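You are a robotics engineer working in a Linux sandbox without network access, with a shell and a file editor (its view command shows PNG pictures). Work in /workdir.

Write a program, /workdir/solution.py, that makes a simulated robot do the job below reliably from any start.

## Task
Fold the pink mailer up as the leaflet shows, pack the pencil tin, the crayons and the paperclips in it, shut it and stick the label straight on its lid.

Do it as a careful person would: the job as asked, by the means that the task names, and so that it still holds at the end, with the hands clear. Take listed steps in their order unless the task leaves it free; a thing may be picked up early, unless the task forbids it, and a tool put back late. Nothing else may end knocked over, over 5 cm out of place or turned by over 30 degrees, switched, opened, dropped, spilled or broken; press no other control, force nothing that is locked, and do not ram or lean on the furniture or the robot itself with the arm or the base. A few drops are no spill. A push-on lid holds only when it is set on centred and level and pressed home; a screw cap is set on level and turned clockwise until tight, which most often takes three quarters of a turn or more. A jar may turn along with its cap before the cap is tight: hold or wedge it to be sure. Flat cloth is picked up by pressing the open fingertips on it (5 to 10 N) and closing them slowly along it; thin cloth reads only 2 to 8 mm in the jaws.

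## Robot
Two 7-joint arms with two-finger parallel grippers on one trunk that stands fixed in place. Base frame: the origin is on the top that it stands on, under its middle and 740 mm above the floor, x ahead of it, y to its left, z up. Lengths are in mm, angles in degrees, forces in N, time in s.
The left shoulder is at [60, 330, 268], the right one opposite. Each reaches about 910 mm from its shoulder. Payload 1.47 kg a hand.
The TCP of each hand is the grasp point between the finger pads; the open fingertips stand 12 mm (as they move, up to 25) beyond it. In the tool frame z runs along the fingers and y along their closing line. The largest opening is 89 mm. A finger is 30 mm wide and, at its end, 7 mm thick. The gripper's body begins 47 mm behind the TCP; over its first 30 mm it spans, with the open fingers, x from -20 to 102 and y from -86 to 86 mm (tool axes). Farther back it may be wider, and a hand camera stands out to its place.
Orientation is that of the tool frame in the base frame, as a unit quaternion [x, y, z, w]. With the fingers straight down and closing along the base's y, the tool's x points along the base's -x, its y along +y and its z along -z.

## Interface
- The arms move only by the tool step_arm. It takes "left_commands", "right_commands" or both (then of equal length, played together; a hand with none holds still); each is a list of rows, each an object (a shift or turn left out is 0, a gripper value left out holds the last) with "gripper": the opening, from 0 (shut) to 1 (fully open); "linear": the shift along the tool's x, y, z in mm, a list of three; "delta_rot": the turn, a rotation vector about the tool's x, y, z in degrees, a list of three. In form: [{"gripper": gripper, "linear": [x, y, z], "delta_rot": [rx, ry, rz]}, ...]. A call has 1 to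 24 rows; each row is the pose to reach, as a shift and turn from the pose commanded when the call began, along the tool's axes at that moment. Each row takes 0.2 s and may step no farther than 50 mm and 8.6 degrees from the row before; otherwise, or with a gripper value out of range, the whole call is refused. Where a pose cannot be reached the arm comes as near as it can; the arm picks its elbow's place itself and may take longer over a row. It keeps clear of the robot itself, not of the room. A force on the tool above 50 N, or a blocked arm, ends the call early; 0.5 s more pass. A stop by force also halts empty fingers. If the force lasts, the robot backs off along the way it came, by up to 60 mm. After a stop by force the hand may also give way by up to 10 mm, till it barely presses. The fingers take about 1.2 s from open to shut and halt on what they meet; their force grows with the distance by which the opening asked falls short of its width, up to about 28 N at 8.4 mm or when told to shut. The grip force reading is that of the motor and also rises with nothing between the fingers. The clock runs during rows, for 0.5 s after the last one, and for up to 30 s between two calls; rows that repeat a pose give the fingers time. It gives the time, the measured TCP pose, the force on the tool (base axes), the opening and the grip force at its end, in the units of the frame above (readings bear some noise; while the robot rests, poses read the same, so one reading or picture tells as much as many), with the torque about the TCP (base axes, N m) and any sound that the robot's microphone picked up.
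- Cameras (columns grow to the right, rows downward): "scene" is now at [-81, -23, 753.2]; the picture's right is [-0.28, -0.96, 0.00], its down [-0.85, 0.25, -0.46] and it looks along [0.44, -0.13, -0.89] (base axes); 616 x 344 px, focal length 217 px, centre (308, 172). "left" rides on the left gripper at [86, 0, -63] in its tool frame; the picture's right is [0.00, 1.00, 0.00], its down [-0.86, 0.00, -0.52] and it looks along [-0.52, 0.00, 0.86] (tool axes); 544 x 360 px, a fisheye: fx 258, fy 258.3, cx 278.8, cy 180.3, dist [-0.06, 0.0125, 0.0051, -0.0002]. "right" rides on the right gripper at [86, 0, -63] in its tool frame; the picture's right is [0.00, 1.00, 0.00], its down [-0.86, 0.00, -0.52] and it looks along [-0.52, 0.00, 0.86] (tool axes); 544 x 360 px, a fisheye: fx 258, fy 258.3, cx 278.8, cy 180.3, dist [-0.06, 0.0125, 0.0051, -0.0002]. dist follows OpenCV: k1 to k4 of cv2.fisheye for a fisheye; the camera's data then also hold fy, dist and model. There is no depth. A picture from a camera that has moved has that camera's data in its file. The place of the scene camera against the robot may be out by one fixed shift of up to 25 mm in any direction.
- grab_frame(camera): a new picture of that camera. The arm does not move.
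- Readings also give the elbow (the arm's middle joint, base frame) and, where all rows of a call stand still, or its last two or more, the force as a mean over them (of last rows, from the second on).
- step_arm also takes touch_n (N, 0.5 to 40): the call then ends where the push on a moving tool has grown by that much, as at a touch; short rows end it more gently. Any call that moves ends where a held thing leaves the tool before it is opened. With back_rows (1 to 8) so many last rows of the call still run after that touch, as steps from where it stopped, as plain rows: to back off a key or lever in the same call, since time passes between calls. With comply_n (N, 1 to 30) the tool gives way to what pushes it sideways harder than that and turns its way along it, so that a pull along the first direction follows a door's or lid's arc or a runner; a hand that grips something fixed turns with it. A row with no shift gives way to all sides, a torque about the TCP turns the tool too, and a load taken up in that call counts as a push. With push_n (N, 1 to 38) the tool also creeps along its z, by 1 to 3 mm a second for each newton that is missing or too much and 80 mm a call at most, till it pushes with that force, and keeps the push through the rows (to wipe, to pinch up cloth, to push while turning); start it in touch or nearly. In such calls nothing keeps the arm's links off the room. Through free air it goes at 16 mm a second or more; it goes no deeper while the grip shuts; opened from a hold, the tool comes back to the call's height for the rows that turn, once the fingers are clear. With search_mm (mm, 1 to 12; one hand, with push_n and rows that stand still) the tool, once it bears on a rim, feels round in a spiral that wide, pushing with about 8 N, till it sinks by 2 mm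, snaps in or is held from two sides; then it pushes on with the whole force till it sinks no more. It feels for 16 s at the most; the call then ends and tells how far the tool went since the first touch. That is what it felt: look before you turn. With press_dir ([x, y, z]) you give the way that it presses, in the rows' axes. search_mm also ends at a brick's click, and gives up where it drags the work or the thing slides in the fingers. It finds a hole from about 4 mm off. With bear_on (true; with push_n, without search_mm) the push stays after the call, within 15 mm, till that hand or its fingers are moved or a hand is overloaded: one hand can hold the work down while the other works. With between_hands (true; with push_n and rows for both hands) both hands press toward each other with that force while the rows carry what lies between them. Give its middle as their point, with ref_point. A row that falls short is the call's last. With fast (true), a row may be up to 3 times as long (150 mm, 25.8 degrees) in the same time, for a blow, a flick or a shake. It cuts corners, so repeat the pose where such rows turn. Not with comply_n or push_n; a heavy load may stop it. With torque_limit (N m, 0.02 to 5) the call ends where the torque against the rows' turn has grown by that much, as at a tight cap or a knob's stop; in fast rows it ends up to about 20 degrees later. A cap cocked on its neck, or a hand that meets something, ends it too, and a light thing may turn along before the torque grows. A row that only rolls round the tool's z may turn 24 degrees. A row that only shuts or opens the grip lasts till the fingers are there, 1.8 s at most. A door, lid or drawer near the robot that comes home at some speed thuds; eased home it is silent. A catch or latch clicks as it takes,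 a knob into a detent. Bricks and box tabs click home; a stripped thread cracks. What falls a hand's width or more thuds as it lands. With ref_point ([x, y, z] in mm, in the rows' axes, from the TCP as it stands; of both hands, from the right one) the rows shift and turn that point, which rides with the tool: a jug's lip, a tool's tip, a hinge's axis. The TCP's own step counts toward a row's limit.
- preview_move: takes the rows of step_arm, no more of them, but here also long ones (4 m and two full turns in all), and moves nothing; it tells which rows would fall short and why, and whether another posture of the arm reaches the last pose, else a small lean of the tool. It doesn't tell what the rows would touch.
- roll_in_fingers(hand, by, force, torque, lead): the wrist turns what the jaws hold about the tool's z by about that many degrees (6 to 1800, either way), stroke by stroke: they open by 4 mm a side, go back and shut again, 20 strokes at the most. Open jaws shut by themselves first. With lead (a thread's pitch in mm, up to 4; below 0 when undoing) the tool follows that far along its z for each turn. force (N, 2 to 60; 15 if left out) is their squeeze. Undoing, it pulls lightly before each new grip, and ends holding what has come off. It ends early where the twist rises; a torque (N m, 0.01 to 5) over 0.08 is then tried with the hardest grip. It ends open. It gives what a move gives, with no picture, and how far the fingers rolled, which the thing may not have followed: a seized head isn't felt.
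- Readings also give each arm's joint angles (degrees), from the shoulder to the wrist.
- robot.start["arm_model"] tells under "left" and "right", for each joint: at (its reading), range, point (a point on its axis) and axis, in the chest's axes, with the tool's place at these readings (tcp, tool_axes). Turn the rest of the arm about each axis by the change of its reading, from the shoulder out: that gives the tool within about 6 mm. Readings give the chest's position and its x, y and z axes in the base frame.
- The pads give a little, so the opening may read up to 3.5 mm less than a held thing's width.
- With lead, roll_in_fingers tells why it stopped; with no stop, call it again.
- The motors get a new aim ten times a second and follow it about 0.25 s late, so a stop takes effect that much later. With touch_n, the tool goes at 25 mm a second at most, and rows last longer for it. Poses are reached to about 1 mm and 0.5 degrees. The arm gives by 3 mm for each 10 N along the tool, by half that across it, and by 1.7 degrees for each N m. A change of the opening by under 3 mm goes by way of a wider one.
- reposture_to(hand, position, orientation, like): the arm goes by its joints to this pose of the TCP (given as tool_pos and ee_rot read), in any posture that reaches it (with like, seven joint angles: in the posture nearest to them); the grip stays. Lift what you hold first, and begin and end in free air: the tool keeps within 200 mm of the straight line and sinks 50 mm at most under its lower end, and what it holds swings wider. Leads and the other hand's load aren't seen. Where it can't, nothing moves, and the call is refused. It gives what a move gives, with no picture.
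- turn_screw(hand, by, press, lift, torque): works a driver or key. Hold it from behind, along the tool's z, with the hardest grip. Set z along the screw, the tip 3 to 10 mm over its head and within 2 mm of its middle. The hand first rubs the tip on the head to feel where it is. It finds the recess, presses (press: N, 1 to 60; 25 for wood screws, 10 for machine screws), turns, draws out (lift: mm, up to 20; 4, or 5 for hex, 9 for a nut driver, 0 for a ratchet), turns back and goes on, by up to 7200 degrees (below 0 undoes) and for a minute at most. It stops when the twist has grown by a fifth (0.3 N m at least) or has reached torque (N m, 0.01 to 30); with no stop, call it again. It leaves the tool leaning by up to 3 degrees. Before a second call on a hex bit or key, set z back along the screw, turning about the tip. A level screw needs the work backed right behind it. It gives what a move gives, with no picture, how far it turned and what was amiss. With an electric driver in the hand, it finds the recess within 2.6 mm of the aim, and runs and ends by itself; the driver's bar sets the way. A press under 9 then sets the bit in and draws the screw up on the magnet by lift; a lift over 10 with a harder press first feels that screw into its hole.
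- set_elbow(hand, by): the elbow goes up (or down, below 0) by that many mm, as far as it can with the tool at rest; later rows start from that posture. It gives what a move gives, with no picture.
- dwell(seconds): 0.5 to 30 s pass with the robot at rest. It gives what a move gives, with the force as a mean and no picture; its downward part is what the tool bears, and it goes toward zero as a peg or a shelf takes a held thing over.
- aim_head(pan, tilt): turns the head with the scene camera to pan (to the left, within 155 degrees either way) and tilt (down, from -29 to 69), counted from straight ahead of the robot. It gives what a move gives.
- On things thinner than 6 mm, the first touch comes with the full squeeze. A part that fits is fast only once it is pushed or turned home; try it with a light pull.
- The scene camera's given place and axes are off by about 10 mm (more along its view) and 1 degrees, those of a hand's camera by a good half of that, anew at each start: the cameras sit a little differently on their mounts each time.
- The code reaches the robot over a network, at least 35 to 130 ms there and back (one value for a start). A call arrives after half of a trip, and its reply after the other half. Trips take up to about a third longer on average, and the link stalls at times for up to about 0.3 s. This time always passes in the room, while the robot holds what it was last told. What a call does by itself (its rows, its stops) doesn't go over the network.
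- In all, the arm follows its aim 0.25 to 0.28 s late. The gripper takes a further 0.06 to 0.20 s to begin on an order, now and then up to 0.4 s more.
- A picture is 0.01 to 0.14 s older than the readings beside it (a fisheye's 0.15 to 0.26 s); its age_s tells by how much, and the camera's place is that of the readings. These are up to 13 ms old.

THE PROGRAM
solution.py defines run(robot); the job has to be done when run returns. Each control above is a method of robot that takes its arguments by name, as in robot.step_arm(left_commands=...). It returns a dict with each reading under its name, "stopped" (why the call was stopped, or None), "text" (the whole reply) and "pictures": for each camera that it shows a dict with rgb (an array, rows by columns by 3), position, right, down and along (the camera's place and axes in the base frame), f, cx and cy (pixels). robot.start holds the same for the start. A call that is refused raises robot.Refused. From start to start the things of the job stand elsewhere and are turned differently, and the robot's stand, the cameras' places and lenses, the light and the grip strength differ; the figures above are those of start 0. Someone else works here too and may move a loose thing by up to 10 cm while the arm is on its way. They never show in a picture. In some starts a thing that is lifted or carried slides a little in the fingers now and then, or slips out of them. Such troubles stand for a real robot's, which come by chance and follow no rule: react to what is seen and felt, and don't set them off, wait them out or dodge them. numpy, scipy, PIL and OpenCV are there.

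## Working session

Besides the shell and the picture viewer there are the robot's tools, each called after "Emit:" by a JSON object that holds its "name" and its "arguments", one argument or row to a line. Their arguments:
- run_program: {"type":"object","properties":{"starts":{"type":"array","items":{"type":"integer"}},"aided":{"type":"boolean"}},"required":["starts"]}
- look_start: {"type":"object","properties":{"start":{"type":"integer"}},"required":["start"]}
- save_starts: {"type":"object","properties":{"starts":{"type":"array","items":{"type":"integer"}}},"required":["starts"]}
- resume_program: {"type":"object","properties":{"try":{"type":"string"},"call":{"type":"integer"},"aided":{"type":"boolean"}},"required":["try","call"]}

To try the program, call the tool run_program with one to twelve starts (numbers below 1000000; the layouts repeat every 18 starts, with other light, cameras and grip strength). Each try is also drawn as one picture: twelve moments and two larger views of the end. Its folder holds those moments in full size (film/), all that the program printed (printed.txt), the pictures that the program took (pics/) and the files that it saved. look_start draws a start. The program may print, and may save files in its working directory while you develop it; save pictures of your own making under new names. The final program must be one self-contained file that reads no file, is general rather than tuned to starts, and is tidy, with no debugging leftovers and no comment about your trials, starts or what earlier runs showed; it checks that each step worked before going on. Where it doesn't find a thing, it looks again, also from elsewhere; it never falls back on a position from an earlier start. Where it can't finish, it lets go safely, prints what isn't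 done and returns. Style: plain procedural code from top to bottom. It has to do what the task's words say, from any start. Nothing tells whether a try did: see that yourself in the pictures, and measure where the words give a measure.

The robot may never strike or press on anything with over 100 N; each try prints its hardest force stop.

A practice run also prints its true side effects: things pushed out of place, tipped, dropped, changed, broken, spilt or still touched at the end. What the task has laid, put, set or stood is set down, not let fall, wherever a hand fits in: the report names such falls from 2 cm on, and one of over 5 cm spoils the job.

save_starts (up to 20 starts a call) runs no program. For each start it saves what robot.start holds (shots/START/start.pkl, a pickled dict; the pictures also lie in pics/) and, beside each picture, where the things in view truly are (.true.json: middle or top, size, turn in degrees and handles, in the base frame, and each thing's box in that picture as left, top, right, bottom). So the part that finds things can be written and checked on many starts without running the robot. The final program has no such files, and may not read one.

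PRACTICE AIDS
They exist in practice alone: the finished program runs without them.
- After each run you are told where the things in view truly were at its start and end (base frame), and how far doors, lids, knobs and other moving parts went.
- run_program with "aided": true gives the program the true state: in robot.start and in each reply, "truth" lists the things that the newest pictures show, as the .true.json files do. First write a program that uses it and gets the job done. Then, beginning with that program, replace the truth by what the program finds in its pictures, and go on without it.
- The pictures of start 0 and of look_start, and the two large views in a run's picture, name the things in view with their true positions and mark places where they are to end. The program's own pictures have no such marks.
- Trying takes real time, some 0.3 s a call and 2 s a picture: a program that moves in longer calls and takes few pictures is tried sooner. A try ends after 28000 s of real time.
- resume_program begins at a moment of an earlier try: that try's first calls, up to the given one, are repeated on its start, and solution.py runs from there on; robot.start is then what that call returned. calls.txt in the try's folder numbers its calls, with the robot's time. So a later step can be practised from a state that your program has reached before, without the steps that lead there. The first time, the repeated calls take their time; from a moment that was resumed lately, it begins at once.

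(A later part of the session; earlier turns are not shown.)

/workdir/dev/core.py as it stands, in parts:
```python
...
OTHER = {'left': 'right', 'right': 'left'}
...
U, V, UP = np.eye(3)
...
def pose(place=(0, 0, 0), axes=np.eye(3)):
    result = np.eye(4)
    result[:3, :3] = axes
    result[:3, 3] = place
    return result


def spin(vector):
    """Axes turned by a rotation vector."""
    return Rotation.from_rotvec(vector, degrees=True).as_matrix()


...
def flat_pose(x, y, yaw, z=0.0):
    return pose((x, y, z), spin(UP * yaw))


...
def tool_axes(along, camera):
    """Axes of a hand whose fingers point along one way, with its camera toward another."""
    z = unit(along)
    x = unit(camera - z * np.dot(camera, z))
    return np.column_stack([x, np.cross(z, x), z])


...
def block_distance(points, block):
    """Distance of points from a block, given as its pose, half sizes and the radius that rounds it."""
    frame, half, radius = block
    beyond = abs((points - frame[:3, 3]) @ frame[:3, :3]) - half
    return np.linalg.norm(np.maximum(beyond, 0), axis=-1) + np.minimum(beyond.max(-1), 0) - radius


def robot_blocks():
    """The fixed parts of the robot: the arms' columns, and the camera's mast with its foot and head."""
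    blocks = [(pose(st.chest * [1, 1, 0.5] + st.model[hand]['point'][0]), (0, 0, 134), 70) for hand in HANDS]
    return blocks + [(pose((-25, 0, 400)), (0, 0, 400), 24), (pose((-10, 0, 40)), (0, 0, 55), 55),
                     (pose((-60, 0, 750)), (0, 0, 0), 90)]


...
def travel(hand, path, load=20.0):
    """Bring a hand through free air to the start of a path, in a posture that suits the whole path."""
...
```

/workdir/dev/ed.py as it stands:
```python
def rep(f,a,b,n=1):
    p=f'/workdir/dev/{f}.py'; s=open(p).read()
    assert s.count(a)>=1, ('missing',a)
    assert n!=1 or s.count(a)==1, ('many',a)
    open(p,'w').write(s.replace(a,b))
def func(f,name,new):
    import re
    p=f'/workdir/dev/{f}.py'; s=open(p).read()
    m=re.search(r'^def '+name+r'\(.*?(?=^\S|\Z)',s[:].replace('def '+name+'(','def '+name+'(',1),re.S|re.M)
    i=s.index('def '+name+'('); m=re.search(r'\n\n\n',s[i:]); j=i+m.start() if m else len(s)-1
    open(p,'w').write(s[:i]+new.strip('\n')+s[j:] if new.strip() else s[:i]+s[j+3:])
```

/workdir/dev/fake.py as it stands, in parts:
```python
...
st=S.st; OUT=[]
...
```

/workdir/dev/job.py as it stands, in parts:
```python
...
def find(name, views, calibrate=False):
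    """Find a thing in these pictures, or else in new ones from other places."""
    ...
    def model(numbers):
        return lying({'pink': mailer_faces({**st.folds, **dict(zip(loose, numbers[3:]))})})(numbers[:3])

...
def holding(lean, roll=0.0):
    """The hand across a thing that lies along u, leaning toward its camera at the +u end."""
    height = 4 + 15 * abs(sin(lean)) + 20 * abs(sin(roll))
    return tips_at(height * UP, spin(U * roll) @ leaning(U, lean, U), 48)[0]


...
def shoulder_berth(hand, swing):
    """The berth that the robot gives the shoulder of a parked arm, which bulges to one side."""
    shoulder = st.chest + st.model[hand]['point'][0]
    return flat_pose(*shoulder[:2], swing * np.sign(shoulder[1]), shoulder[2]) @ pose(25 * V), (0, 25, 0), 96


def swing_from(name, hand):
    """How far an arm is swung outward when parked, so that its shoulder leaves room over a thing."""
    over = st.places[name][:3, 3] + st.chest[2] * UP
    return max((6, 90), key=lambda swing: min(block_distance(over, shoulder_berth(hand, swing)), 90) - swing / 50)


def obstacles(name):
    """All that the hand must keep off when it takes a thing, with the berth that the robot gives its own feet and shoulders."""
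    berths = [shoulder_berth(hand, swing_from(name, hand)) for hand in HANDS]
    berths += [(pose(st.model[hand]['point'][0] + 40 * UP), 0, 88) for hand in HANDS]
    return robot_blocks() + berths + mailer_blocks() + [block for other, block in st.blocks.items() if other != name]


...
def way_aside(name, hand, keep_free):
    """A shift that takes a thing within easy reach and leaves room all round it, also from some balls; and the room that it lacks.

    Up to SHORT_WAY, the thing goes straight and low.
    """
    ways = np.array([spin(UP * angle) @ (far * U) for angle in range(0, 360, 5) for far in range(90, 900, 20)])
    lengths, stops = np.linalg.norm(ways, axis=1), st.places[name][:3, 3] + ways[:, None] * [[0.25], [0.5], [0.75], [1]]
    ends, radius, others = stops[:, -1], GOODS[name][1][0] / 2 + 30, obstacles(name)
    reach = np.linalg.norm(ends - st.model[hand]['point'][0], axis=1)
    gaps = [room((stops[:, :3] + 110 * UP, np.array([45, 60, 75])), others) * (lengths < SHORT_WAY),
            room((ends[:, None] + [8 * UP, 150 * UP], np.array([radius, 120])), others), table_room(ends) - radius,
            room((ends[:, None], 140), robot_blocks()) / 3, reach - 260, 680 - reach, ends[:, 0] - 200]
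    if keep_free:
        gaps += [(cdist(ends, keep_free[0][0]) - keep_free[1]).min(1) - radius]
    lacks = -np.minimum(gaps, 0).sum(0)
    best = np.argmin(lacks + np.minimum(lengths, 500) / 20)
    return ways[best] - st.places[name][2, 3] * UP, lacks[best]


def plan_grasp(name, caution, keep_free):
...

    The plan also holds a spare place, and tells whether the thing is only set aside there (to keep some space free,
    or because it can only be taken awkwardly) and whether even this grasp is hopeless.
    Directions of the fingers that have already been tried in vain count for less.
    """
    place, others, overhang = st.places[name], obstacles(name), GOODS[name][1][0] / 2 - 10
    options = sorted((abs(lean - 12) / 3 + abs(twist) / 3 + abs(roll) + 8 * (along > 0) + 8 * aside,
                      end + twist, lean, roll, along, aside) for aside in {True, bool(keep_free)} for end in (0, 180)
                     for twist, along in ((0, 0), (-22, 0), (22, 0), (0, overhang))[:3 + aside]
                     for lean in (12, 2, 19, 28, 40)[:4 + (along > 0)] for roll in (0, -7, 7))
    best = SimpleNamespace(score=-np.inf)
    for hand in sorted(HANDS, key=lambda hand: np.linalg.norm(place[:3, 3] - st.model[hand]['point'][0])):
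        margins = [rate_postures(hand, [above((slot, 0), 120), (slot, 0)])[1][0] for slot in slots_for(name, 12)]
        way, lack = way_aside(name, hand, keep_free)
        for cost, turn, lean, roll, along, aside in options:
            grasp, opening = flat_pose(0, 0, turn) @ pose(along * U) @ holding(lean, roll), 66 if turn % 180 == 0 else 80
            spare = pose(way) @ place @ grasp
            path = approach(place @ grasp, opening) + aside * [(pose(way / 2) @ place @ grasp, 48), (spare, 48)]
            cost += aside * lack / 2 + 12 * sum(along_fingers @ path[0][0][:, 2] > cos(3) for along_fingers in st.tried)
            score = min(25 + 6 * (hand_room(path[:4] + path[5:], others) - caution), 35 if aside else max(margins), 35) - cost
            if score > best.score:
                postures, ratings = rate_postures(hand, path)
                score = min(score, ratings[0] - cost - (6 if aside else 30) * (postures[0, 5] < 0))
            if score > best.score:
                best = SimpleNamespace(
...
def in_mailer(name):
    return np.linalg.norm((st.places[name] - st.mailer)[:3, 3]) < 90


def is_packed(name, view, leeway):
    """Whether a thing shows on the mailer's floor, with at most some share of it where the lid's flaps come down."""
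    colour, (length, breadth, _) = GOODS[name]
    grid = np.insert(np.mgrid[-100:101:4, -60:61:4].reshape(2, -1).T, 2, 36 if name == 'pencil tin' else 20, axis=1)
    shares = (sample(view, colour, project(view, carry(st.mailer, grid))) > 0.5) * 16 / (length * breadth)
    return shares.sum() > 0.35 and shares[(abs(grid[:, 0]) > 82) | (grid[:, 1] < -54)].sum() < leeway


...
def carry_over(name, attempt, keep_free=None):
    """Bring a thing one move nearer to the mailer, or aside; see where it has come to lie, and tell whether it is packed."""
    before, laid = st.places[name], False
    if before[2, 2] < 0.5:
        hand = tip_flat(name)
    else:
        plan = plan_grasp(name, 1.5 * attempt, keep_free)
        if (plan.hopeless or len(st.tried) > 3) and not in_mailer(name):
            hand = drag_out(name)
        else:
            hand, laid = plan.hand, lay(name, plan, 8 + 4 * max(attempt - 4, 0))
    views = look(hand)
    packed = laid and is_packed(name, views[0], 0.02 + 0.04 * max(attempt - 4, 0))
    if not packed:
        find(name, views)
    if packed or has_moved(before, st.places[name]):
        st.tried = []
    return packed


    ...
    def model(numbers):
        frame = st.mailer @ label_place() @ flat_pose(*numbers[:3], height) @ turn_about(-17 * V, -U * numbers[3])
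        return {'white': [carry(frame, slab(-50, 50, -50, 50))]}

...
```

```bash
cd /workdir && for s in 67 106; do echo == $s; sed -n '/plan_grasp/,$p' runs/077_start$s/out.txt | cut -c1-170 | head -60; done
```

```text
== 67
#29 50s plan_grasp paper left lean12 66 s27 ASIDE284,-304 d(-1,1,0.1)  
#35 69s spot paper ok q0.97 e(1,-0,0) d(-1,1,0.2)  
#46 88s spot paper ok q0.80 e(1,0,0) d(-1,1,0.3)  
#53 97s spot maile ok q0.96 d(-1,1,0.1)  
#64 118s hold_floor -1 d(-0,1,0.1)  R[-1.3,1.5,30.2]
#69 125s spot maile ok q0.96 d(-1,1,0.2)  R[-1.7,2.0,30.2]
#80 141s feel_edge left bite9 z1.4 d(-1,1,0.2)  L[1.0,-12.0,-0.3] R[-1.5,2.7,29.9]
#82 146s prise left ok d(-0,2,0.5) F20 R[-1.5,3.5,29.4]
#86 155s raise_front_wall 1 d(-1,0,-0.0) F89 L[0.8,0.8,4.9]
#92 166s move_to_workplace 1 d(1,1,-0.2)  L[0.4,1.4,4.6]
#97 179s overbend left d(2,44,0.0) z62 tilt71 F20 B71 L[2.9,-1.9,-2.1] R[-1.8,1.2,22.5]
#104 194s overbend left d(2,-1,0.0) F138 B29 -fe-5 +fe-5 L[-0.0,0.6,4.0]
#123 222s see_mailer -1 q0.82 <b28> d(-1,2,-0.0) F79 B27 -fe-1 +fe-1 L[-1.1,0.4,29.4]
#134 242s see_mailer -1 q0.84 <b65> d(-1,3,0.0) B66 L[0.3,0.6,29.0]
#152 280s see_mailer -1 q0.89 <b102> d(-1,1,-0.1) F63 B100 -be-74 +be-40 L[0.5,-0.3,28.6]
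#157 298s overbend right d(-1,-1,0.5) B82 -be156 L[0.8,-0.4,28.7] R[-0.2,-1.0,-0.0]
#161 312s overbend right d(-1,-1,0.3) F73 -fe148 -be91 L[0.9,-0.4,28.5] R[-0.2,0.5,0.4]
#167 318s see_mailer -1 q0.71 <b83> d(-0,0,-0.3) -fe86 L[0.8,-0.5,28.6]
#167 318s fold_ears_at -1 d(-0,0,-0.3)  L[0.8,-0.5,28.6]
#180 350s overbend left d(-0,0,-0.4) +be154 L[0.2,-0.8,0.7] R[-1.2,1.7,28.8]
#184 363s overbend left d(-0,1,-0.3) +fe148 +be89 L[0.3,0.6,0.4] R[-1.0,1.6,28.8]
#191 372s see_mailer 1 q0.88 <b79> d(0,1,0.5) B80 +fe86 R[-1.1,1.4,28.8]
#191 372s fold_ears_at 1 d(0,1,0.5)  R[-1.1,1.4,28.8]
#202 389s feel_edge left bite6 z-0.1 d(0,1,0.5)  L[7.9,-0.1,2.4] R[-0.9,1.2,28.3]
#204 395s prise left ok d(0,1,0.5) +t2 +i15 R[-1.5,0.9,28.4]
#207 405s overbend left d(0,1,0.4) +t16 +i57 L[0.3,-0.1,1.7] R[-1.1,1.1,28.8]
#214 413s see_mailer 1 q0.86 <+o39> d(-0,1,0.5) +t5 +i31 R[-1.1,1.4,28.4]
#214 413s raise_side 1 d(-0,1,0.5)  R[-1.1,1.4,28.4]
#217 422s take_front_wall 1 d(-0,0,0.4) F89 +o41 L[-0.2,2.1,2.1] R[-0.8,1.3,28.6]
#231 442s feel_edge right bite7 z-0.2 d(2,-0,-0.1) B84 L[3.4,-0.2,1.9] R[-6.5,1.0,5.1]
#233 447s prise right ok d(0,-0,-0.1) -t9 -i9 
#236 457s overbend right d(1,0,0.1) -fe89 -o78 -t50 -i21 L[0.1,0.7,1.8] R[-0.4,-0.1,1.5]
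#243 465s see_mailer -1 q0.88 <-o44> d(-2,3,-0.6) -fe86 -t26 -i10 
#243 465s raise_side -1 d(-2,3,-0.6)  
#246 474s overbend right d(-2,2,-0.3) B90 L[0.3,0.3,1.6]
#247 476s right_lid -1 d(-2,2,-0.3)  L[0.7,0.6,2.7]
  #253 STOP stopped in row 6 (right hand): the held thing left the tool; the commanded pose is now the measured one
  #260 EXTRA {'heard': 'click, click'}
#261 504s roll_side -1 d(-1,2,-0.6) -fe90 -o90 -i91 
  #279 EXTRA {'heard': 'click, click'}
#280 545s roll_side 1 d(1,3,-0.0) +fe90 +o90 +t87 +i92 
#296 564s see_mailer 1 q0.91 <> d(-2,2,0.3) -t88 
#296 564s plan_grasp crayo left lean12 66 s35 d(-2,2,0.3)  
#303 575s spot crayo ok q0.87 e(-0,0,-0) d(-2,2,0.4)  
#312 590s slide_in_fingers crayo 4 d(-2,2,0.3)  
FAULT drop inside
#320 599s spot crayo ok q0.86 e(0,1,-0) d(-2,2,0.3)  
#320 599s plan_grasp crayo left lean19 80 s-22 d(-2,2,0.3)  
#326 607s spot crayo ok q0.54 e(-1,1,-0) d(-2,2,0.3)  
#333 619s slide_in_fingers crayo 2 d(-4,-5,-2.8)  
#340 629s pack crayo at[33.  5. 12.] yaw-89 tilt0 d(-2,-6,-2.5)  
#340 629s plan_grasp paper left lean12 66 s35 d(-2,-6,-2.5)  
#346 640s spot paper ok q0.93 e(1,0,0) d(-2,-6,-2.6)  
#354 653s slide_in_fingers paper 4 d(-2,-6,-2.6)  
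  #356 EXTRA {'heard': 'thud'}
FAULT drop inside
#362 662s spot paper ok q0.69 e(2,-2,-0) d(-2,-6,-2.6)  
#362 662s plan_grasp paper left lean19 80 s-44 d(-2,-6,-2.6)  
#368 670s spot paper ok q0.56 e(0,0,2) d(-2,-6,-2.6)  
  #373 posture left [ 35.   1.  -3. 127.  12.  69.  30.] got [59.0, 0.9, -26.9, 126.8, 12.4, 68.6, 29.7]
== 106
#29 46s plan_grasp paper right lean12 66 s25 ASIDE318,-517 d(-1,-0,0.2)  
#35 63s spot paper ok q0.89 e(1,0,0) d(-1,-0,0.1)  
#46 79s spot paper ok q0.94 e(-0,-1,-1) d(-1,-0,0.1)  
#52 84s spot maile ok q0.92 d(-1,-0,0.2)  
  #53 posture left [104.   3. -32. 134.  41.  25. 113.] got [86.9, 2.3, -14.3, 134.1, 39.2, 24.5, 114.2]
#60 100s hold_floor 1 d(-1,-1,0.0)  L[2.3,4.6,29.8]
#65 107s spot maile ok q0.92 d(-1,-0,0.0)  L[2.1,4.5,30.0]
#77 124s feel_edge right bite9 z0.6 d(-1,-0,0.0)  L[2.0,4.5,29.5] R[-2.9,-16.8,0.2]
#79 129s prise right ok d(-1,0,0.1) F20 L[2.8,6.1,31.4]
#83 137s raise_front_wall -1 d(-1,1,0.1) F89 R[-1.0,-1.0,7.1]
#85 145s move_to_workplace -1 d(-2,2,0.0)  R[-0.5,1.2,5.2]
#91 159s overbend right d(-2,44,0.1) z62 tilt71 F20 B70 L[1.7,1.4,21.4] R[-1.8,-2.7,-0.2]
#98 174s overbend right d(-4,-3,0.2) F139 B23 -fe-6 +fe-6 R[0.4,1.0,6.7]
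#120 205s see_mailer 1 q0.85 <b25> d(-1,-1,-0.1) F80 -fe-1 +fe-1 R[-0.3,2.0,30.1]
#131 226s see_mailer 1 q0.76 <b67> d(-0,-1,-0.1) B65 R[0.1,-0.1,29.5]
#149 262s see_mailer 1 q0.88 <b101> d(-1,-1,0.0) F63 B100 -be-40 +be-73 R[-0.5,-0.1,29.2]
#156 281s overbend left d(-1,-3,-0.7) B82 +be161 L[-0.1,-0.9,0.6] R[-0.1,-0.6,29.0]
#160 294s overbend left d(-1,-2,-0.6) F74 +fe146 +be94 L[0.3,0.6,0.4] R[-0.3,-0.5,28.9]
#166 300s see_mailer 1 q0.82 <b84> d(-1,-2,0.1) +fe84 R[-0.3,-0.4,29.2]
#166 300s fold_ears_at 1 d(-1,-2,0.1)  R[-0.3,-0.4,29.2]
#177 327s overbend right d(-1,-1,-0.1) -be155 L[2.5,1.6,30.5] R[-0.3,-0.7,0.5]
#181 340s overbend right d(-1,-1,-0.2) B79 -fe151 -be90 L[2.4,1.4,30.3] R[-0.2,0.6,0.6]
#188 348s see_mailer -1 q0.68 <b78> d(-1,-1,-0.3) -fe87 L[1.9,1.3,30.0]
#188 348s fold_ears_at -1 d(-1,-1,-0.3)  L[1.9,1.3,30.0]
#199 365s feel_edge right bite4 z-0.2 d(-1,-1,-0.4)  L[1.8,1.4,29.8] R[-7.1,-0.4,3.1]
#201 370s prise right ok d(-1,-1,-0.5) -t4 -i14 L[1.7,1.4,30.2]
#204 380s overbend right d(-1,-0,-0.6) -t17 -i54 L[1.6,1.0,29.7] R[-0.3,0.6,1.7]
#211 387s see_mailer -1 q0.69 <-o39> d(-1,1,-0.9) -t6 -i29 L[1.5,0.9,30.0]
#211 387s raise_side -1 d(-1,1,-0.9)  L[1.5,0.9,30.0]
#214 396s take_front_wall -1 d(-1,0,-0.5) F90 -o42 L[1.2,1.0,29.6]
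#229 417s feel_edge left bite9 z-0.0 d(-2,0,-0.0)  L[6.7,-0.3,6.4] R[-2.3,-0.2,0.4]
#231 422s prise left ok d(-1,0,0.2) +t3 +i13 
#234 432s overbend left d(-2,0,0.1) +fe89 +o77 +t19 +i56 L[0.2,-0.2,1.6] R[-0.0,0.4,-0.1]
#241 439s see_mailer 1 q0.87 <+o42> d(0,-0,0.1) +fe86 +t7 +i30 
#241 439s raise_side 1 d(0,-0,0.1)  
#245 449s overbend left d(0,-0,0.1) B89 
#246 450s right_lid 1 d(0,-0,0.1)  
  #271 EXTRA {'heard': 'click, click'}
#280 520s see_mailer 1 q0.89 <b84 +o88> d(-3,0,0.1) +fe90 +be90 +o90 +t87 +i92 
#284 530s overbend left d(-3,0,0.2)  
#285 532s right_lid 1 d(-3,0,0.2)  
#295 552s roll_side 1 d(-3,0,0.3)  
  #313 EXTRA {'heard': 'click, click'}
#314 590s roll_side -1 d(-2,1,0.0) z2 tilt2 -fe90 -o90 -t89 -i91 +i94 
#330 609s see_mailer -1 q0.92 <> d(1,1,0.3) +t85 
#330 609s plan_grasp crayo right lean12 66 s35 d(1,1,0.3)  
#336 616s spot crayo ok q0.92 e(0,1,-1) d(1,1,0.3)  
#344 630s slide_in_fingers crayo 0 d(1,1,0.2)  
  #346 EXTRA {'heard': 'thud'}
FAULT drop inside
#352 639s spot crayo ok q0.86 e(-1,0,-0) d(1,1,0.2)  
#352 639s plan_grasp crayo right lean19 80 s4 d(1,1,0.2)  
#358 647s spot crayo ok q0.52 e(-3,2,-1) d(1,1,0.2)  
#365 660s slide_in_fingers crayo 0 d(-1,-7,-2.8)  
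#372 670s pack crayo at[32.  6. 12.] yaw-89 tilt0 d(-0,-6,-2.6)  
#372 670s plan_grasp paper right lean12 66 s35 d(-0,-6,-2.6)  
#378 678s spot paper ok q0.56 e(0,-0,-1) d(-0,-6,-2.5)  
#386 692s slide_in_fingers paper 2 d(-0,-6,-2.5)  
  #388 EXTRA {'heard': 'thud'}
FAULT drop inside
```

```bash
cd /workdir && cat dev/see.py
```

```text
# ---------------------------------------------------------------- shapes

def slab(u0, u1, v0, v1, z=0.0):
    return np.array([(u0, v0, z), (u1, v0, z), (u1, v1, z), (u0, v1, z)], float)


def cuboid(length, breadth, height, v=0.0):
    foot, top = (slab(-length / 2, length / 2, v - breadth / 2, v + breadth / 2, z) for z in (0, height))
    return [top] + [np.array([foot[i - 1], foot[i], top[i], top[i - 1]]) for i in range(4)]


GOODS = {'crayons': ('yellow', (95, 48, 17)), 'paperclips': ('blue', (75, 48, 16)), 'pencil tin': ('green', (125, 50, 16))}
FEEDER = {'white': [slab(-50, 50, -50, 50, 75)], 'dark': cuboid(119, 108, 73.5, 37)}


def mailer_panels(folds):
    """Each panel's pose and its outline in the flat blank, for given angles of the creases."""
    def across(v, name):
        return turn_about((0, v, 1.5), np.sign(v) * folds.get(name, 0) * U)

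    def along(u, name):
        return turn_about((side * u, 0, 1.5), -side * folds.get((name, side), 0) * V)

    front, back = across(-64, 'front'), across(64, 'back')
    lid = back @ across(139, 'lid')
    ear = np.array([(104.5, 68), (165, 68), (165, 122), (140, 137), (104.5, 137)])
    wing = [(97, 142), (120, 148), (141, 166), (156, 184), (163.5, 202), (163.5, 236), (97, 259)]
    tuck = np.array([(-93, 264), (93, 264), (93, 320), (82, 333.5), (-82, 333.5), (-93, 320)])
    panels = [(pose(), slab(-108, 108, -64, 64)), (front, slab(-104.5, 104.5, -139, -64)),
              (back, slab(-104.5, 104.5, 64, 139)), (lid, slab(-97, 97, 139, 264)),
              (lid @ across(264, 'tuck'), tuck)]
    for side in (1, -1):
        outer = along(108, 'outer')
        ridge = outer @ along(183, 'ridge')
        panels += [(frame, np.array(outline)[:, :2] * (side, 1)) for frame, outline in (
            (front @ along(104.5, 'front ear'), ear * (1, -1)), (back @ along(104.5, 'back ear'), ear),
            (lid @ along(97, 'wing'), wing), (outer, slab(108, 183, -66, 66)), (ridge, slab(183, 190, -64, 64)),
            (ridge @ along(190, 'inner'), slab(190, 265.5, -60, 60)))]
    return [(frame, np.insert(outline[:, :2], 2, 1.5, axis=1)) for frame, outline in panels]


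def mailer_faces(folds):
    return [carry(frame, outline) for frame, outline in mailer_panels(folds)]


def mailer_blocks():
    return [(st.mailer @ frame @ pose((outline.max(0) + outline.min(0)) / 2), np.ptp(outline, axis=0) / 2, 2)
            for frame, outline in mailer_panels(st.folds) if carry(frame, outline)[:, 2].max() > 10]


# ---------------------------------------------------------------- seeing

def robot_balls():
    """Balls that fill the whole robot as it stands, as rows of middle and radius."""
    balls = [(-25, 0, z, 28) for z in range(60, 700, 25)] + [(-10, 0, 50, 62)]
    for hand in HANDS:
        middles, radii = limb_balls(hand, posture(hand)[None])
        balls += list(np.column_stack([middles[0], radii + 3]))
        balls += [(*st.model[hand]['point'][0][:2], z, 62) for z in range(30, 300, 60)]
    return np.array(balls)


def colour_cast(view, rgb):
    """A camera's colour cast, from the bare table between the robot's arms: that is less red than the card on it."""
    places = np.insert(np.mgrid[0:340:6, -400:400:6].reshape(2, -1).T, 2, 0, axis=1)
    pixels = project(view, places[~hidden(view, places)]).T[::-1]
    colours = np.transpose([map_coordinates(channel, pixels, order=0) for channel in np.moveaxis(rgb, 2, 0)])
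    colours = colours[colours.min(1) > 0.5 * np.percentile(colours, 90)]
    casts = colours / colours[:, 1:2]
    bare = abs(casts[:, 0] - np.percentile(casts[:, 0], 12)) < 0.07
    return np.median(casts[bare & (colours.max(1) <= np.median(colours[bare].max(1)))], axis=0)


def take_picture(camera):
    """A new picture, as how much each pixel looks like each of the job's colours, with the camera's data."""
    shot = st.robot.grab_frame(camera=camera)['pictures'][camera]
    view = SimpleNamespace(
        camera=camera, frame=pose(shot['position'], tool_axes(shot['along'], np.array(shot['right']))), robot=robot_balls(),
        focal=np.array([shot['f'], shot.get('fy', shot['f'])]), centre=np.array([shot['cx'], shot['cy']]), bend=shot.get('dist'))
    rgb = cv2.GaussianBlur(shot['rgb'].astype(np.float32), (0, 0), 0.6)
    if camera not in st.casts:
        st.casts[camera] = colour_cast(view, rgb)
    rgb /= st.casts[camera]
    plain = (np.ptp(rgb, axis=2) < 0.15 * rgb.max(2)) & (rgb.min(2) > 0.45 * np.percentile(rgb, 90))
    rgb /= np.median(rgb[plain, 1]) if plain.mean() > 0.03 else np.percentile(rgb, 90)
    red, blue = (np.log((rgb[..., i] + 0.05) / (rgb[..., 1] + 0.05)) for i in (0, 2))
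    rosy = red[(red > 0.06) & (blue > 0) & (rgb.max(2) > 0.4)]
    looks = {'pink': np.minimum(red / np.clip(np.median(np.append(rosy, 0.3)), 0.1, 0.3), (blue + 0.2) / 0.26),
             'green': np.minimum(-red, -blue) / 0.3,
             'yellow': np.minimum.reduce([-blue / 0.9, (-blue - 2 * red - 0.1) / 0.3, (red + 0.15) / 0.15]),
             'blue': np.minimum(-red / 0.25, blue / 0.35),
             'dark': np.minimum((0.78 - rgb.max(2)) / 0.35, 1.7 - (red - blue) / 0.2),
             'white': np.minimum((rgb.min(2) - 0.35) / 0.55, 2 - np.hypot(red, blue) / 0.11)}
    view.looks = {colour: np.clip(look, 0, 1) for colour, look in looks.items()}
    return view


def project(view, points, mount=None):
    """Pixels of points in the base frame; the mount corrects the camera's given pose."""
    mount = st.mounts[view.camera] if mount is None else mount
    local = carry(np.linalg.inv(view.frame @ pose(mount[:3], spin(mount[3:]))), points)
    if view.bend is None:
        return local[..., :2] / np.maximum(local[..., 2:], 1) * view.focal + view.centre
    radius = np.linalg.norm(local[..., :2], axis=-1, keepdims=True) + 1e-9
    angle = np.arctan2(radius, local[..., 2:])
    angle = angle * np.polyval([*view.bend[::-1], 1], np.minimum(angle, 1.5) ** 2)
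    return local[..., :2] / radius * angle * view.focal + view.centre


def sample(view, colour, pixels):
    """How much the picture looks like a colour at these pixels; not a number outside the picture."""
    values = map_coordinates(view.looks[colour], np.moveaxis(pixels, -1, 0)[::-1], order=1, cval=np.nan)
    if view.bend is not None:
        values[np.linalg.norm((pixels - view.centre) / view.focal, axis=-1) > 1.04] = np.nan
    return values


def hidden(view, points):
    """Which points the robot's own parts hide from a camera."""
    eye = view.frame[:3, 3]
    far = np.linalg.norm(points - eye, axis=-1)
    result = np.zeros(far.shape, bool)
    for *middle, radius in view.robot:
        tangent = np.sum((middle - eye) ** 2) - radius ** 2
        if tangent > 300:
            depth = (points - eye) @ (middle - eye) / far
            result |= (depth > np.sqrt(tangent)) & (depth < far)
    return result


def silhouette(view, faces):
    cover = np.zeros(view.looks['pink'].shape, np.uint8)
    for face in faces:
        rim = np.linspace(face, np.roll(face, -1, axis=0), 10, endpoint=False, axis=1).reshape(-1, 3)
        cv2.fillPoly(cover, [np.int32(np.clip(project(view, rim), -3000, 3000) * 16)], 1, shift=4)
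    return cover


def outline_marks(view, faces):
    """Marks on the silhouette of some faces: weights on all the corners, pixels, and outward steps in the picture.

    A step is one pixel, or about a millimetre where the camera is close.
    """
    corners = np.vstack(faces)
    weights = np.split(np.eye(len(corners)), np.cumsum([len(face) for face in faces])[:-1])
    marks, ways = [], []
    for face in weights:
        for a, b in zip(face, np.roll(face, -1, axis=0)):
            count = int(np.linalg.norm((b - a) @ corners) / 5)
            marks += list(np.linspace(a, b, count + 2)[1:-1])
            ways += [unit((b - a) @ corners)] * count
    points = marks @ corners
    pixels = project(view, points)
    steps = (project(view, points + ways) - pixels)[:, ::-1] * (1, -1)
    size = np.maximum(1, 300 / np.linalg.norm(points - view.frame[:3, 3], axis=1))
    steps *= (size / (np.linalg.norm(steps, axis=1) + 1e-9))[:, None]
    cover = np.float32(silhouette(view, faces))
    outward = sum(-np.sign(far) * map_coordinates(cover, (pixels + far * steps).T[::-1], order=0, mode='nearest')
                  for far in (-4, -2, 2, 4)) / 2
    keep = (abs(outward) == 1) & (size < 4) & ~hidden(view, points)
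    return np.array(marks)[keep], pixels[keep], steps[keep] * outward[keep, None]


def find_edges(view, colour, faces, reach):
    """Where the colour really ends, within some steps of each mark on the silhouette."""
    marks, pixels, steps = outline_marks(view, faces)
    counts = np.arange(-reach - 3, reach + 3.1, 0.5)
    profiles = sample(view, colour, pixels[:, None] + counts[:, None] * steps[:, None])
    seen = ~np.isnan(profiles).any(1)
    windows = np.lib.stride_tricks.sliding_window_view(np.nan_to_num(profiles), 13, axis=1)
    drops = windows[..., :6].mean(2) - windows[..., 7:].mean(2)
    best = np.argmax(drops - 0.2 * abs(counts[6:-6]) / reach, axis=1)
    window = windows[np.arange(len(best)), best]
    inside, outside = window[:, :3].max(1), window[:, -3:].min(1)
    found = seen & (inside - outside > 0.45)
    share = np.clip((window[found] - outside[found, None]) / (inside - outside)[found, None], 0, 1)
    offsets = counts[best[found] + 6] + (share.sum(1) - 6.5) / 2
    return SimpleNamespace(view=view, colour=colour, marks=marks[found], seen=seen.sum(),
                           pixels=pixels[found] + offsets[:, None] * steps[found],
                           normals=steps[found] / np.sum(steps[found] ** 2, axis=1, keepdims=True))


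def fit_outline(views, model, guess, spread, reaches=(14, 8, 4, 3), calibrate=False):
    """Adjust a model's numbers till its faces, listed by colour, match the pictures, and the cameras' mounts if asked.

    Gives the numbers and the share of the silhouette in view that was found where the model has it.
    """
    count = len(guess)
    cameras = sorted({view.camera for view in views}) if calibrate else []
    numbers = np.concatenate([guess] + [st.mounts[camera] for camera in cameras])
    prior = np.concatenate([guess, np.zeros(6 * len(cameras))])
    spread = np.concatenate([spread] + [np.repeat((15, 1) if camera == 'scene' else (5, 0.5), 3) for camera in cameras])

    def misses(numbers):
        mounts = dict(st.mounts, **dict(zip(cameras, numbers[count:].reshape(-1, 6))))
        corners = {colour: np.vstack(faces) for colour, faces in model(numbers[:count]).items()}
        return np.concatenate([
            np.sum((project(edge.view, edge.marks @ corners[edge.colour], mounts[edge.view.camera]) - edge.pixels)
                   * edge.normals, axis=1) for edge in edges])

    def costs(numbers):
        miss = misses(numbers) / softness
        return np.concatenate([np.sign(miss) * np.sqrt(np.log1p(miss ** 2)) * softness, 2 * (numbers - prior) / spread])

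    for reach in reaches:
        edges = [find_edges(view, *part, reach) for part in model(numbers[:count]).items() for view in views]
        softness = reach / 4
        numbers = least_squares(costs, numbers, x_scale=spread, max_nfev=12).x
        st.mounts.update(zip(cameras, numbers[count:].reshape(-1, 6)))
    return numbers[:count], np.sum(abs(misses(numbers)) < 1.5) / max(sum(edge.seen for edge in edges), 20)


def top_view(views, colour, height, cell):
    """A map of a colour on a level plane round the robot, how many pictures show each cell, and the cells' places."""
    places = np.insert(np.moveaxis(np.mgrid[-250:750:cell, -900:900:cell], 0, -1) * 1.0, 2, height, axis=-1)
    layers = np.array([np.where(hidden(view, places), np.nan, sample(view, colour, project(view, places))) for view in views])
    shown = np.sum(~np.isnan(layers), axis=0)
    return np.float32(np.nansum(layers, axis=0) / np.maximum(shown, 1)), shown, places


def search(views, parts, height, cell, count):
    """The few poses on a level plane where a pattern of (colour, faces, weight) fits best, as x, y and yaw."""
    maps = {}
    for colour in {part[0] for part in parts}:
        look, shown, places = top_view(views, colour, height, cell)
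        maps[colour] = np.where(shown, look, np.float32(0.35))
    half = int(max(np.linalg.norm(np.vstack(faces)[:, :2], axis=1).max() for _, faces, _ in parts) / cell) + 2
    yaws = range(0, 360, 4)
    scores = np.repeat(-np.float32([table_room(places) < 0]), len(yaws), axis=0)
    for score, yaw in zip(scores, yaws):
        for colour, faces, weight in parts:
            pattern = np.zeros((2 * half + 1, 2 * half + 1), np.float32)
            for face in faces:
                cv2.fillPoly(pattern, [np.int32((carry(flat_pose(0, 0, yaw), face)[:, 1::-1] / cell + half) * 16)], 1, shift=4)
            score += cv2.filter2D(maps[colour], -1, pattern * weight / pattern.sum(), borderType=cv2.BORDER_CONSTANT)
    guesses = []
    for _ in range(count):
        turn, row, column = np.unravel_index(np.argmax(scores), scores.shape)
        guesses.append(np.array([*places[row, column, :2], yaws[turn]]))
        scores[:, np.linalg.norm(places - places[row, column], axis=-1) < 80] = -np.inf
    return guesses


def lying(shape):
    """The model of a rigid thing on the table, whose numbers are its x, y and yaw."""
    return lambda numbers: {colour: [carry(flat_pose(*numbers), face) for face in faces] for colour, faces in shape.items()}


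def find_table(views):
    """The edges of the white top that the robot stands on, as rows of outward normal and offset.

    A pale wall may look like more of it, so it is taken to be nowhere wider than it is at the robot.
    """
    (white, _, places), (pink, _, _) = (top_view(views, colour, 0, 4) for colour in ('white', 'pink'))
    bare = cv2.morphologyEx(np.uint8(white > 0.5), cv2.MORPH_OPEN, np.ones((11, 11), np.uint8))
    patches, _ = label_patches(bare | cv2.dilate(np.uint8(pink > 0.7), np.ones((7, 7), np.uint8)))
    near = np.unique(patches[np.linalg.norm(places, axis=-1) < 350])
    top = np.isin(patches * bare, near[near > 0])
    across = (places[..., 1] * top)[abs(places[:, 0, 0] - 120) < 160]
    sides = [(0, side, -np.median((side * across).max(1))) for side in (1, -1)]
    return np.vstack([ConvexHull(places[top, :2]).equations, sides])


def table_room(points):
    """How far points lie inside the table's edges."""
    return -(np.asarray(points)[..., :2] @ st.table[:, :2].T + st.table[:, 2]).max(-1)
```

```bash
cd /workdir && cat dev/ed.py; cat dev/fake.py | head -90
```

```text
def rep(f,a,b,n=1):
    p=f'/workdir/dev/{f}.py'; s=open(p).read()
    assert s.count(a)>=1, ('missing',a)
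    assert n!=1 or s.count(a)==1, ('many',a)
    open(p,'w').write(s.replace(a,b))
def func(f,name,new):
    import re
    p=f'/workdir/dev/{f}.py'; s=open(p).read()
    m=re.search(r'^def '+name+r'\(.*?(?=^\S|\Z)',s[:].replace('def '+name+'(','def '+name+'(',1),re.S|re.M)
    i=s.index('def '+name+'('); m=re.search(r'\n\n\n',s[i:]); j=i+m.start() if m else len(s)-1
    open(p,'w').write(s[:i]+new.strip('\n')+s[j:] if new.strip() else s[:i]+s[j+3:])
import sys,pickle,numpy as np,os,time
sys.path.insert(0,'/workdir/dev'); from env import truth,S
os.makedirs(f'/tmp/fk{os.getpid()}',exist_ok=True); os.chdir(f'/tmp/fk{os.getpid()}')
from scipy.spatial.transform import Rotation
st=S.st; OUT=[]
def where():
    f=sys._getframe(2); n=[]
    while f and len(n)<2:
        if f.f_code.co_name not in('f','move','shift','travel','reposture','overbend','<genexpr>','let_up','grip','step_arm','reposture_to','tv','ob'): n.append(f.f_code.co_name+':'+str(f.f_lineno))
        f=f.f_back
    return n[0] if n[0].split(':')[0] not in('hold_down','see_mailer','park','reach_flap','take_front_wall') else n[0].split(':')[0]+'<'+n[1]
class Fake:
    class Refused(Exception): pass
    def __init__(s,n):
        s.start=pickle.load(open(f'/workdir/shots/{n}/start.pkl','rb')); s.r={k:v for k,v in s.start.items() if k not in('pictures','arm_model')}; s.low={}
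    def put(s,h,T,q):
        d=T[:3,3]-s.r[h+'_tool_pos']; s.r=dict(s.r)
        if np.linalg.norm(d)>.01: s.r[h+'_contact_force']=(-14*d/np.linalg.norm(d)*(not where().startswith(('peel','lower_lid')))).tolist()
        q,miss=S.inverse(h,T,np.array([q]),10)
        s.r[h+'_tool_pos']=T[:3,3].tolist(); s.r[h+'_ee_rot']=Rotation.from_matrix(T[:3,:3]).as_quat().tolist(); s.r[h+'_joint angles']=q[0].round(1).tolist()
        st.reading=s.r; b=S.limb_balls(h,q); w=where()
        for k,g in (('miss',25-5*miss[0]),('arm',S.room(b,[(S.pose((0,0,9000)),0,0)],S.OTHER[h])[0]),('robot',S.room((b[0][:,2:],b[1][2:]),S.robot_blocks())[0]),('wall',S.room(b,[st.blocks['wall'],st.blocks['leaflet']])[0] if 'wall' in st.blocks else 99),('feeder',S.room(b,[st.blocks['label']])[0] if 'label' in st.blocks and 'peel' not in w else 99)):
            if g<s.low.get((k,w,h[0]),12): s.low[k,w,h[0]]=round(g)
    def reposture_to(s,hand,position,orientation,like):
        for q in np.linspace(s.r[hand+'_joint angles'],like,7)[1:-1]:
            p,a=S.forward(hand,q[None])[:2]; s.put(hand,S.pose(p[0],a[0]),q)
            mb=S.mailer_blocks()
            if mb:
                g=S.room(S.limb_balls(hand,q[None]),mb)[0]; k=('box',(lambda:where())(),hand[0])
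                if g<s.low.get(k,8): s.low[k]=round(g)
        s.put(hand,S.pose(position,Rotation.from_quat(orientation).as_matrix()),like); s.r['time']+=2.5; return s.r
    def step_arm(s,**kw):
        s.r['heard']='click'*('push_n' in kw)
        for h in S.HANDS:
            if h+'_commands' in kw:
                T0=S.pose(s.r[h+'_tool_pos'],Rotation.from_quat(s.r[h+'_ee_rot']).as_matrix()); last=None
                for c in kw[h+'_commands']:
                    s.r[h+'_width']=max(48 if (lambda:where())().startswith(('take:',)) or s.r[h+'_width']==48 and c['gripper']==0 else 3,c['gripper']*89); s.r['time']+=.2
                    if c!=last: s.put(h,T0@S.pose(c['linear'],S.spin(c['delta_rot'])),s.r[h+'_joint angles'])
                    last=c
                if 'push_n' in kw: s.r[h+'_contact_force']=[0,0,kw['push_n']]
        s.r['time']+=.6
        return s.r
    def dwell(s,seconds): s.r['time']+=seconds; return s.r
    def aim_head(s,**k): return s.r
_tv=S.travel
def tv(hand,path,load=20.):
    q,m=S.rate_postures(hand,path,load/500)
    if m[0]<18 or (q[0,5]<0 and abs(q[0,4])>90): OUT.append(f"{(lambda:where())()}{hand[0].upper()}={m[0]:.0f}{'f'*int(q[0,5]<0)}")
    if os.environ.get('V') and os.environ['V'] in (lambda:where())(): OUT.append(f"\n{n}  {hand[0]} {path[0][0][:3,3].round()} cam{S.heading(path[0][0][:,0]):.0f} lean{np.degrees(np.arccos(-path[0][0][2,2])):.0f} {q[0].round()} m{m[0]:.0f}".replace('.','').replace('  ',' '))
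    return _tv(hand,path,load)
S.travel=tv; S.D=lambda t:OUT.append(t) if t.startswith(('choose','plan_p')) else None; S.look=lambda *c:[0]*len(c); S.FIT+= [1]
S.fit_outline=lambda v,m,g,*a:(S.FIT.append(1),(np.array(g),1))[1]
def spot(name,views,calibrate=False):
    if name in PEND:
        PEND[name][0]-=1
        if not PEND[name][0]: T[name]['centre']=PEND.pop(name)[1]; st.blocks[name]=0
    t=T['pink mailer' if name=='mailer' else name]; F=S.flat_pose(*t['centre'][:2],t['yaw'])
    if name=='mailer': st.mailer=F; return True
    if name in st.places and name not in st.blocks: F=st.mailer
    c=np.vstack(sum(S.FEEDER.values(),[]) if name=='label' else S.cuboid(*S.GOODS[name][1])); st.places[name]=F; st.blocks[name]=F@S.pose((c.max(0)+c.min(0))/2),np.ptp(c,axis=0)/2,0
    return True
_w=S.plan_grasp; PEND={}
def wic(name,*a):
    r=_w(name,*a)
    OUT.append(f'{name[:3]}:{r.hand[0]}{r.lean}')
    if r.aside: PEND[name]=[2,(r.goal@np.linalg.inv(r.grasp))[:3,3]]; OUT.append(f'ASIDE{PEND[name][1][:2].round()}')
    return r
S.plan_grasp=wic
S.slide_in_fingers=S.pink_cover=lambda *a:0; S.is_packed=lambda *a:True; S.spot=spot; _ob=S.overbend; CN=[0]
def ob(*a):
    _ob(*a); f=sys._getframe(1); return np.array([0,-f.f_locals.get('end',1),0.])
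S.overbend=ob; _th=S.tip_height; S.tip_height=lambda h:min(_th(h),75)
def fl(v):
    if n==15: st.blocks['leaflet']=S.pose((452,-125,0),S.spin(S.V*26.6))@S.pose((20,0,148)),np.array((20,210,148)),0; st.blocks['wall']=S.pose((452+690,0,0)),np.array((500,2000,2000)),0
S.find_leaflet=fl; _pb=S.drag_blank; Y=[8,90,90]
def pb(g):
    r=_pb(g); y=Y.pop(0); T['pink mailer']=dict(centre=g-55*S.spin(S.UP*y)@S.V,yaw=y); return r
S.drag_blank=pb
if __name__=='__main__':
    for n in map(int,sys.argv[1:]):
        T=truth(n); OUT.clear(); e={8:378,16:378,15:740}.get(n,426); S.find_table=lambda v:np.array([[1,0,-e],[-1,0,-250.]]+[[0,1,-425],[-1,0,-45],[0,-1,-675]]*(n==15))
        for k,d in (('pencil tin',(250,-650)),('crayons',(60,-620)),('paperclips',(350,-520))):
            if k not in T: T[k]=dict(centre=d,yaw=0); OUT.append('?'+k)
        open('out.txt','w'); r=Fake(n); so=sys.stdout; sys.stdout=open('/dev/null','w'); S.run(r); sys.stdout=so; print(n,' '.join(OUT),'|',' '.join(f'{k[0]}@{k[1]}{k[2].upper()}={v}' for k,v in r.low.items()),'|',' '.join(l.strip() for l in open('out.txt') if 'EXTRA' not in l and 'is folded' not in l)[-200:],flush=True)
```

```bash
cd /workdir && ./b core see job dbg && ./f 0 1 2 3 4 5 6 7 8 9 10 11 12 13 14 15 16 17 > /tmp/before.txt; cut -c1-220 /tmp/before.txt
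```

```text
04:44:09
0 choose_workplace -1 380,-115,95 gap39 fold_ears_at:1343L=-0f fold_ears_at:1343R=16 cra:r12 pap:r28 ASIDE[ 244. -525.] fetch:1626R=25f pap:r19 pen:r28  | robot@crease_back_wall:1316L=11 | end 731
1 choose_workplace -1 380,-160,90 gap-7 pap:r12 ASIDE[ 335. -513.] fold_ears_at:1343L=17 fold_ears_at:1343R=14 cra:r28 pap:r12 pen:r12  | | end 723
2 choose_workplace -1 380,-160,90 gap24 hold_down<break_long_creases:1275L=0 fold_ears_at:1343L=17 fold_ears_at:1343R=14 cra:r28 pap:r12 pen:r28  | arm@hold_down<break_long_creases:1275L=-15 | end 706
3 choose_workplace 1 380,160,90 gap68 fold_ears_at:1343R=17 fold_ears_at:1343L=14 cra:l28 ASIDE[ 229. -200.] cra:l12 pap:l12 pen:l12  | | end 739
4 choose_workplace 1 380,160,90 gap5 cra:r12 ASIDE[ 331. -202.] reach_flap<raise_front_wall:1247L=18 fold_ears_at:1343R=17 fold_ears_at:1343L=14 cra:r12 pap:r28 pen:r2  | | end 736
5 choose_workplace -1 380,-115,95 gap-8 pap:r12 ASIDE[ 245. -597.] fold_ears_at:1343L=-0f fold_ears_at:1343R=16 cra:r12 pap:r12 pen:r12  | robot@crease_back_wall:1316L=11 feeder@raise_side:1365L=2 | end 733
6 choose_workplace 1 380,160,90 gap51 fold_ears_at:1343R=17 fold_ears_at:1343L=14 cra:l12 pap:l12 pen:l2  | | end 736
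7 choose_workplace 1 396,115,90 gap11 fold_ears_at:1343R=8 fold_ears_at:1343L=22f cra:r12 pap:r28 pen:l12 ASIDE[ 210. -168.] pen:l12  | | end 763
8 choose_workplace -1 348,-115,95 gap34 reach_flap<raise_front_wall:1247R=17 crease_back_wall:1315L=10 fold_ears_at:1343L=-10f fold_ears_at:1343R=20f cra:r40 ASIDE[ 280. -487.] cra:r19 pap:r12 pen:r28 fold_wing:1774R=12 
9 choose_workplace 1 396,100,95 gap-8 cra:r12 ASIDE[ 332. -313.] fold_ears_at:1343R=14 fold_ears_at:1343L=8f cra:l12 pap:l2 pen:l2  | arm@hold_down<break_long_creases:1275R=8 miss@leave_front_wall:1044L=-699 miss@leave_f
10 choose_workplace 1 380,160,90 gap-8 cra:r12 ASIDE[ 330. -380.] fold_ears_at:1343R=17 fold_ears_at:1343L=14 cra:r12 pap:r28 pen:l2 ASIDE[ 215. -145.] pen:l12  | | end 764
11 choose_workplace 1 380,160,90 gap26 reach_flap<raise_front_wall:1247L=18 fold_ears_at:1343R=17 fold_ears_at:1343L=14 cra:l12 pap:l12 pen:l12  | | end 731
12 choose_workplace 1 380,160,90 gap16 fold_ears_at:1343R=17 fold_ears_at:1343L=14 cra:l12 pap:l12 pen:l12  | | end 733
13 choose_workplace 1 380,160,90 gap-8 pap:l12 ASIDE[ 284. -310.] reach_flap<raise_front_wall:1247L=18 fold_ears_at:1343R=17 fold_ears_at:1343L=14 cra:l12 pap:l12 pen:l28 ASIDE[ 212. -175.] pen:l12  | | end 761
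14 choose_workplace -1 380,-160,90 gap22 reach_flap<raise_front_wall:1247R=18 fold_ears_at:1343L=17 fold_ears_at:1343R=14 cra:r19 pap:r12 pen:r28  | miss@step_aside:1022L=-10 | end 704
15 choose_workplace 1 360,115,85 gap-8 cra:r12 ASIDE[ 467. -581.] pap:r19 ASIDE[ 464. -468.] pen:l2 ASIDE[526. 207.] choose_workplace 1 360,115,85 gap24 crease_back_wall:1315R=15 fold_ears_at:1343R=-7f fold_ears_at:1343L
16 choose_workplace -1 348,-145,95 gap-8 pap:r12 ASIDE[ 313. -517.] reach_flap<raise_front_wall:1247R=17 crease_back_wall:1315L=6 fold_ears_at:1343L=11 fold_ears_at:1343R=11 cra:r12 pap:r12 pen:r12 fold_wing:1774R=12  | 
17 choose_workplace 1 396,175,95 gap16 fold_ears_at:1343L=11 cra:l12 pap:l12 pen:l12  | | end 731
```

```bash
cd /workdir && cat > /tmp/e.py <<'EOF'
import sys; sys.path.insert(0,'/workdir/dev')
from ed import *
func('core','park','''
def parking(hand, swing):
    """A hand's pose high in front of its own shoulder, where its camera sees that half of the table.

    Swung far outward, the arm stands taller, which takes its elbow out of the other arm's way.
    """
    shoulder = np.array(st.model[hand]['point'][0])
    outward = spin(UP * swing * np.sign(shoulder[1])) @ U
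    reach, height = (340, 340) if swing < 60 else (400, 510)
    return pose(shoulder + reach * outward + height * UP, tool_axes(-UP, outward))


def park(hand, swing=6):
    travel(hand, [(parking(hand, swing), 0)])
''')
rep('job','''def swing_from(name, hand):
    """How far an arm is swung outward when parked, so that its shoulder leaves room over a thing."""
    over = st.places[name][:3, 3] + st.chest[2] * UP
    return max((6, 90), key=lambda swing: min(block_distance(over, shoulder_berth(hand, swing)), 90) - swing / 50)
''','''def hand_berth(hand, swing):
    """The column through a parked hand that the other hand has to stay out of."""
    return parking(hand, swing), (0, 0, 600), 150


def swing_from(name, hand, berths=(shoulder_berth, hand_berth)):
    """How far an arm is swung outward when parked, so that it leaves room over a thing."""
    over = st.places[name][:3, 3] + st.chest[2] * UP
    return max((6, 90), key=lambda swing: min(90, *(block_distance(over, berth(hand, swing)) for berth in berths)) - swing / 50)
''')
rep('job','shoulder_berth(hand, swing_from(name, hand)) for','shoulder_berth(hand, swing_from(name, hand, [shoulder_berth])) for')
rep('job','''robot_blocks()) / 3, reach - 260, 680 - reach, ends[:, 0] - 200]''','''robot_blocks()) / 3, reach - 260, 680 - reach, ends[:, 0] - 200,
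            block_distance(ends, hand_berth(OTHER[hand], swing_from(name, OTHER[hand]))) - 70]''')
rep('job','''(0, overhang))[:3 + aside]''','''(0, overhang))[:1 if in_mailer(name) else 3 + aside]''')
rep('job','''            grasp, opening = flat_pose(0, 0, turn) @ pose(along * U) @ holding(lean, roll), 66 if turn % 180 == 0 else 80
''','''            grasp = flat_pose(0, 0, turn) @ pose(along * U) @ holding(lean, roll)
            opening = 60 if in_mailer(name) else 66 if turn % 180 == 0 else 80
''')
rep('job','''    packed = laid and is_packed(name, views[0], 0.02 + 0.04 * max(attempt - 4, 0))
    if not packed:
        find(name, views)
''','''    packed = is_packed(name, views[0], 0.02 + 0.04 * max(attempt - 4, 0))
    if not (laid and packed):
        find(name, views)
        packed = packed and name == 'pencil tin' and in_mailer(name)
''')
rep('job','''    """Bring a thing one move nearer to the mailer, or aside; see where it has come to lie, and tell whether it is packed."""''','''    """Bring a thing one move nearer to the mailer, or aside; see where it has come to lie, and tell whether it is packed.

    The tin goes in last, so it need not lie just where it was meant to.
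    """''')
EOF
python /tmp/e.py; sed -i 's/S.is_packed=lambda \*a:True/S.is_packed=lambda name,*a:name not in st.blocks and name not in PEND/' dev/fake.py; ./b core see job dbg && ./f 0 1 2 3 4 5 6 7 8 9 10 11 12 13 14 15 16 17 > /tmp/after.txt; n(){ sed -E 's/:[0-9]{3,4}//g' $1; }; diff <(n /tmp/before.txt) <(n /tmp/after.txt) | cut -c1-600
```

```text
04:50:53
7c7
< 6 choose_workplace 1 380,160,90 gap51 fold_ears_atR=17 fold_ears_atL=14 cra:l12 pap:l12 pen:l2  | | end 736
---
> 6 choose_workplace 1 380,160,90 gap51 fold_ears_atR=17 fold_ears_atL=14 cra:l12 pap:l12 pen:l2  | | end 731
12,14c12,14
< 11 choose_workplace 1 380,160,90 gap26 reach_flap<raise_front_wallL=18 fold_ears_atR=17 fold_ears_atL=14 cra:l12 pap:l12 pen:l12  | | end 731
< 12 choose_workplace 1 380,160,90 gap16 fold_ears_atR=17 fold_ears_atL=14 cra:l12 pap:l12 pen:l12  | | end 733
< 13 choose_workplace 1 380,160,90 gap-8 pap:l12 ASIDE[ 284. -310.] reach_flap<raise_front_wallL=18 fold_ears_atR=17 fold_ears_atL=14 cra:l12 pap:l12 pen:l28 ASIDE[ 212. -175.] pen:l12  | | end 761
---
> 11 choose_workplace 1 380,160,90 gap26 reach_flap<raise_front_wallL=18 fold_ears_atR=17 fold_ears_atL=14 cra:l12 pap:l12 pen:l12  | | end 726
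> 12 choose_workplace 1 380,160,90 gap16 fold_ears_atR=17 fold_ears_atL=14 cra:l12 pap:l12 pen:l12  | | end 728
> 13 choose_workplace 1 380,160,90 gap-8 pap:r19 ASIDE[ 333. -316.] reach_flap<raise_front_wallL=18 fold_ears_atR=17 fold_ears_atL=14 cra:l12 pap:l12 pen:l28 ASIDE[ 212. -175.] pen:l12  | | end 759
16c16
< 15 choose_workplace 1 360,115,85 gap-8 cra:r12 ASIDE[ 467. -581.] pap:r19 ASIDE[ 464. -468.] pen:l2 ASIDE[526. 207.] choose_workplace 1 360,115,85 gap24 crease_back_wallR=15 fold_ears_atR=-7f fold_ears_atL=24f hold_down<hold_flapL=19f hold_down<hold_flapR=25f reach_flap<raise_sideL=17f cra:r12 pap:r12 pen:r12 fold_wingR=17 fold_wingL=17  peel_labelR=17f | wall@turn_blankL=11 wall@raise_back_wallR=1 wall@raise_back_wallR=1 robot@crease_back_wallR=5 robot@crease_back_wallR=0 wall@see_mailer<fold_ears_atL=7 wall@push_in_earR=-10 feeder@takeR=7 wall@crease_tuck_flapR=1 wall@fold_wingR=1 wall@fol
---
> 15 choose_workplace 1 360,115,85 gap-8 cra:r12 ASIDE[ 467. -581.] pap:r19 ASIDE[ 464. -468.] pen:l2 ASIDE[526. 207.] choose_workplace 1 360,115,85 gap24 crease_back_wallR=15 fold_ears_atR=-7f fold_ears_atL=24f hold_down<hold_flapL=19f hold_down<hold_flapR=25f reach_flap<raise_sideL=17f cra:r12 pap:r12 pen:r12 fold_wingR=17 fold_wingL=17  peel_labelR=17f | wall@turn_blankL=11 wall@raise_back_wallR=1 wall@raise_back_wallR=1 robot@crease_back_wallR=5 robot@crease_back_wallR=0 wall@see_mailer<fold_ears_atL=7 wall@push_in_earR=-10 feeder@takeR=7 wall@crease_tuck_flapR=1 wall@fold_wingR=1 wall@fol
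```

```bash
cd /workdir && ./b core see job dbg x8
```

```text
04:57:23
```

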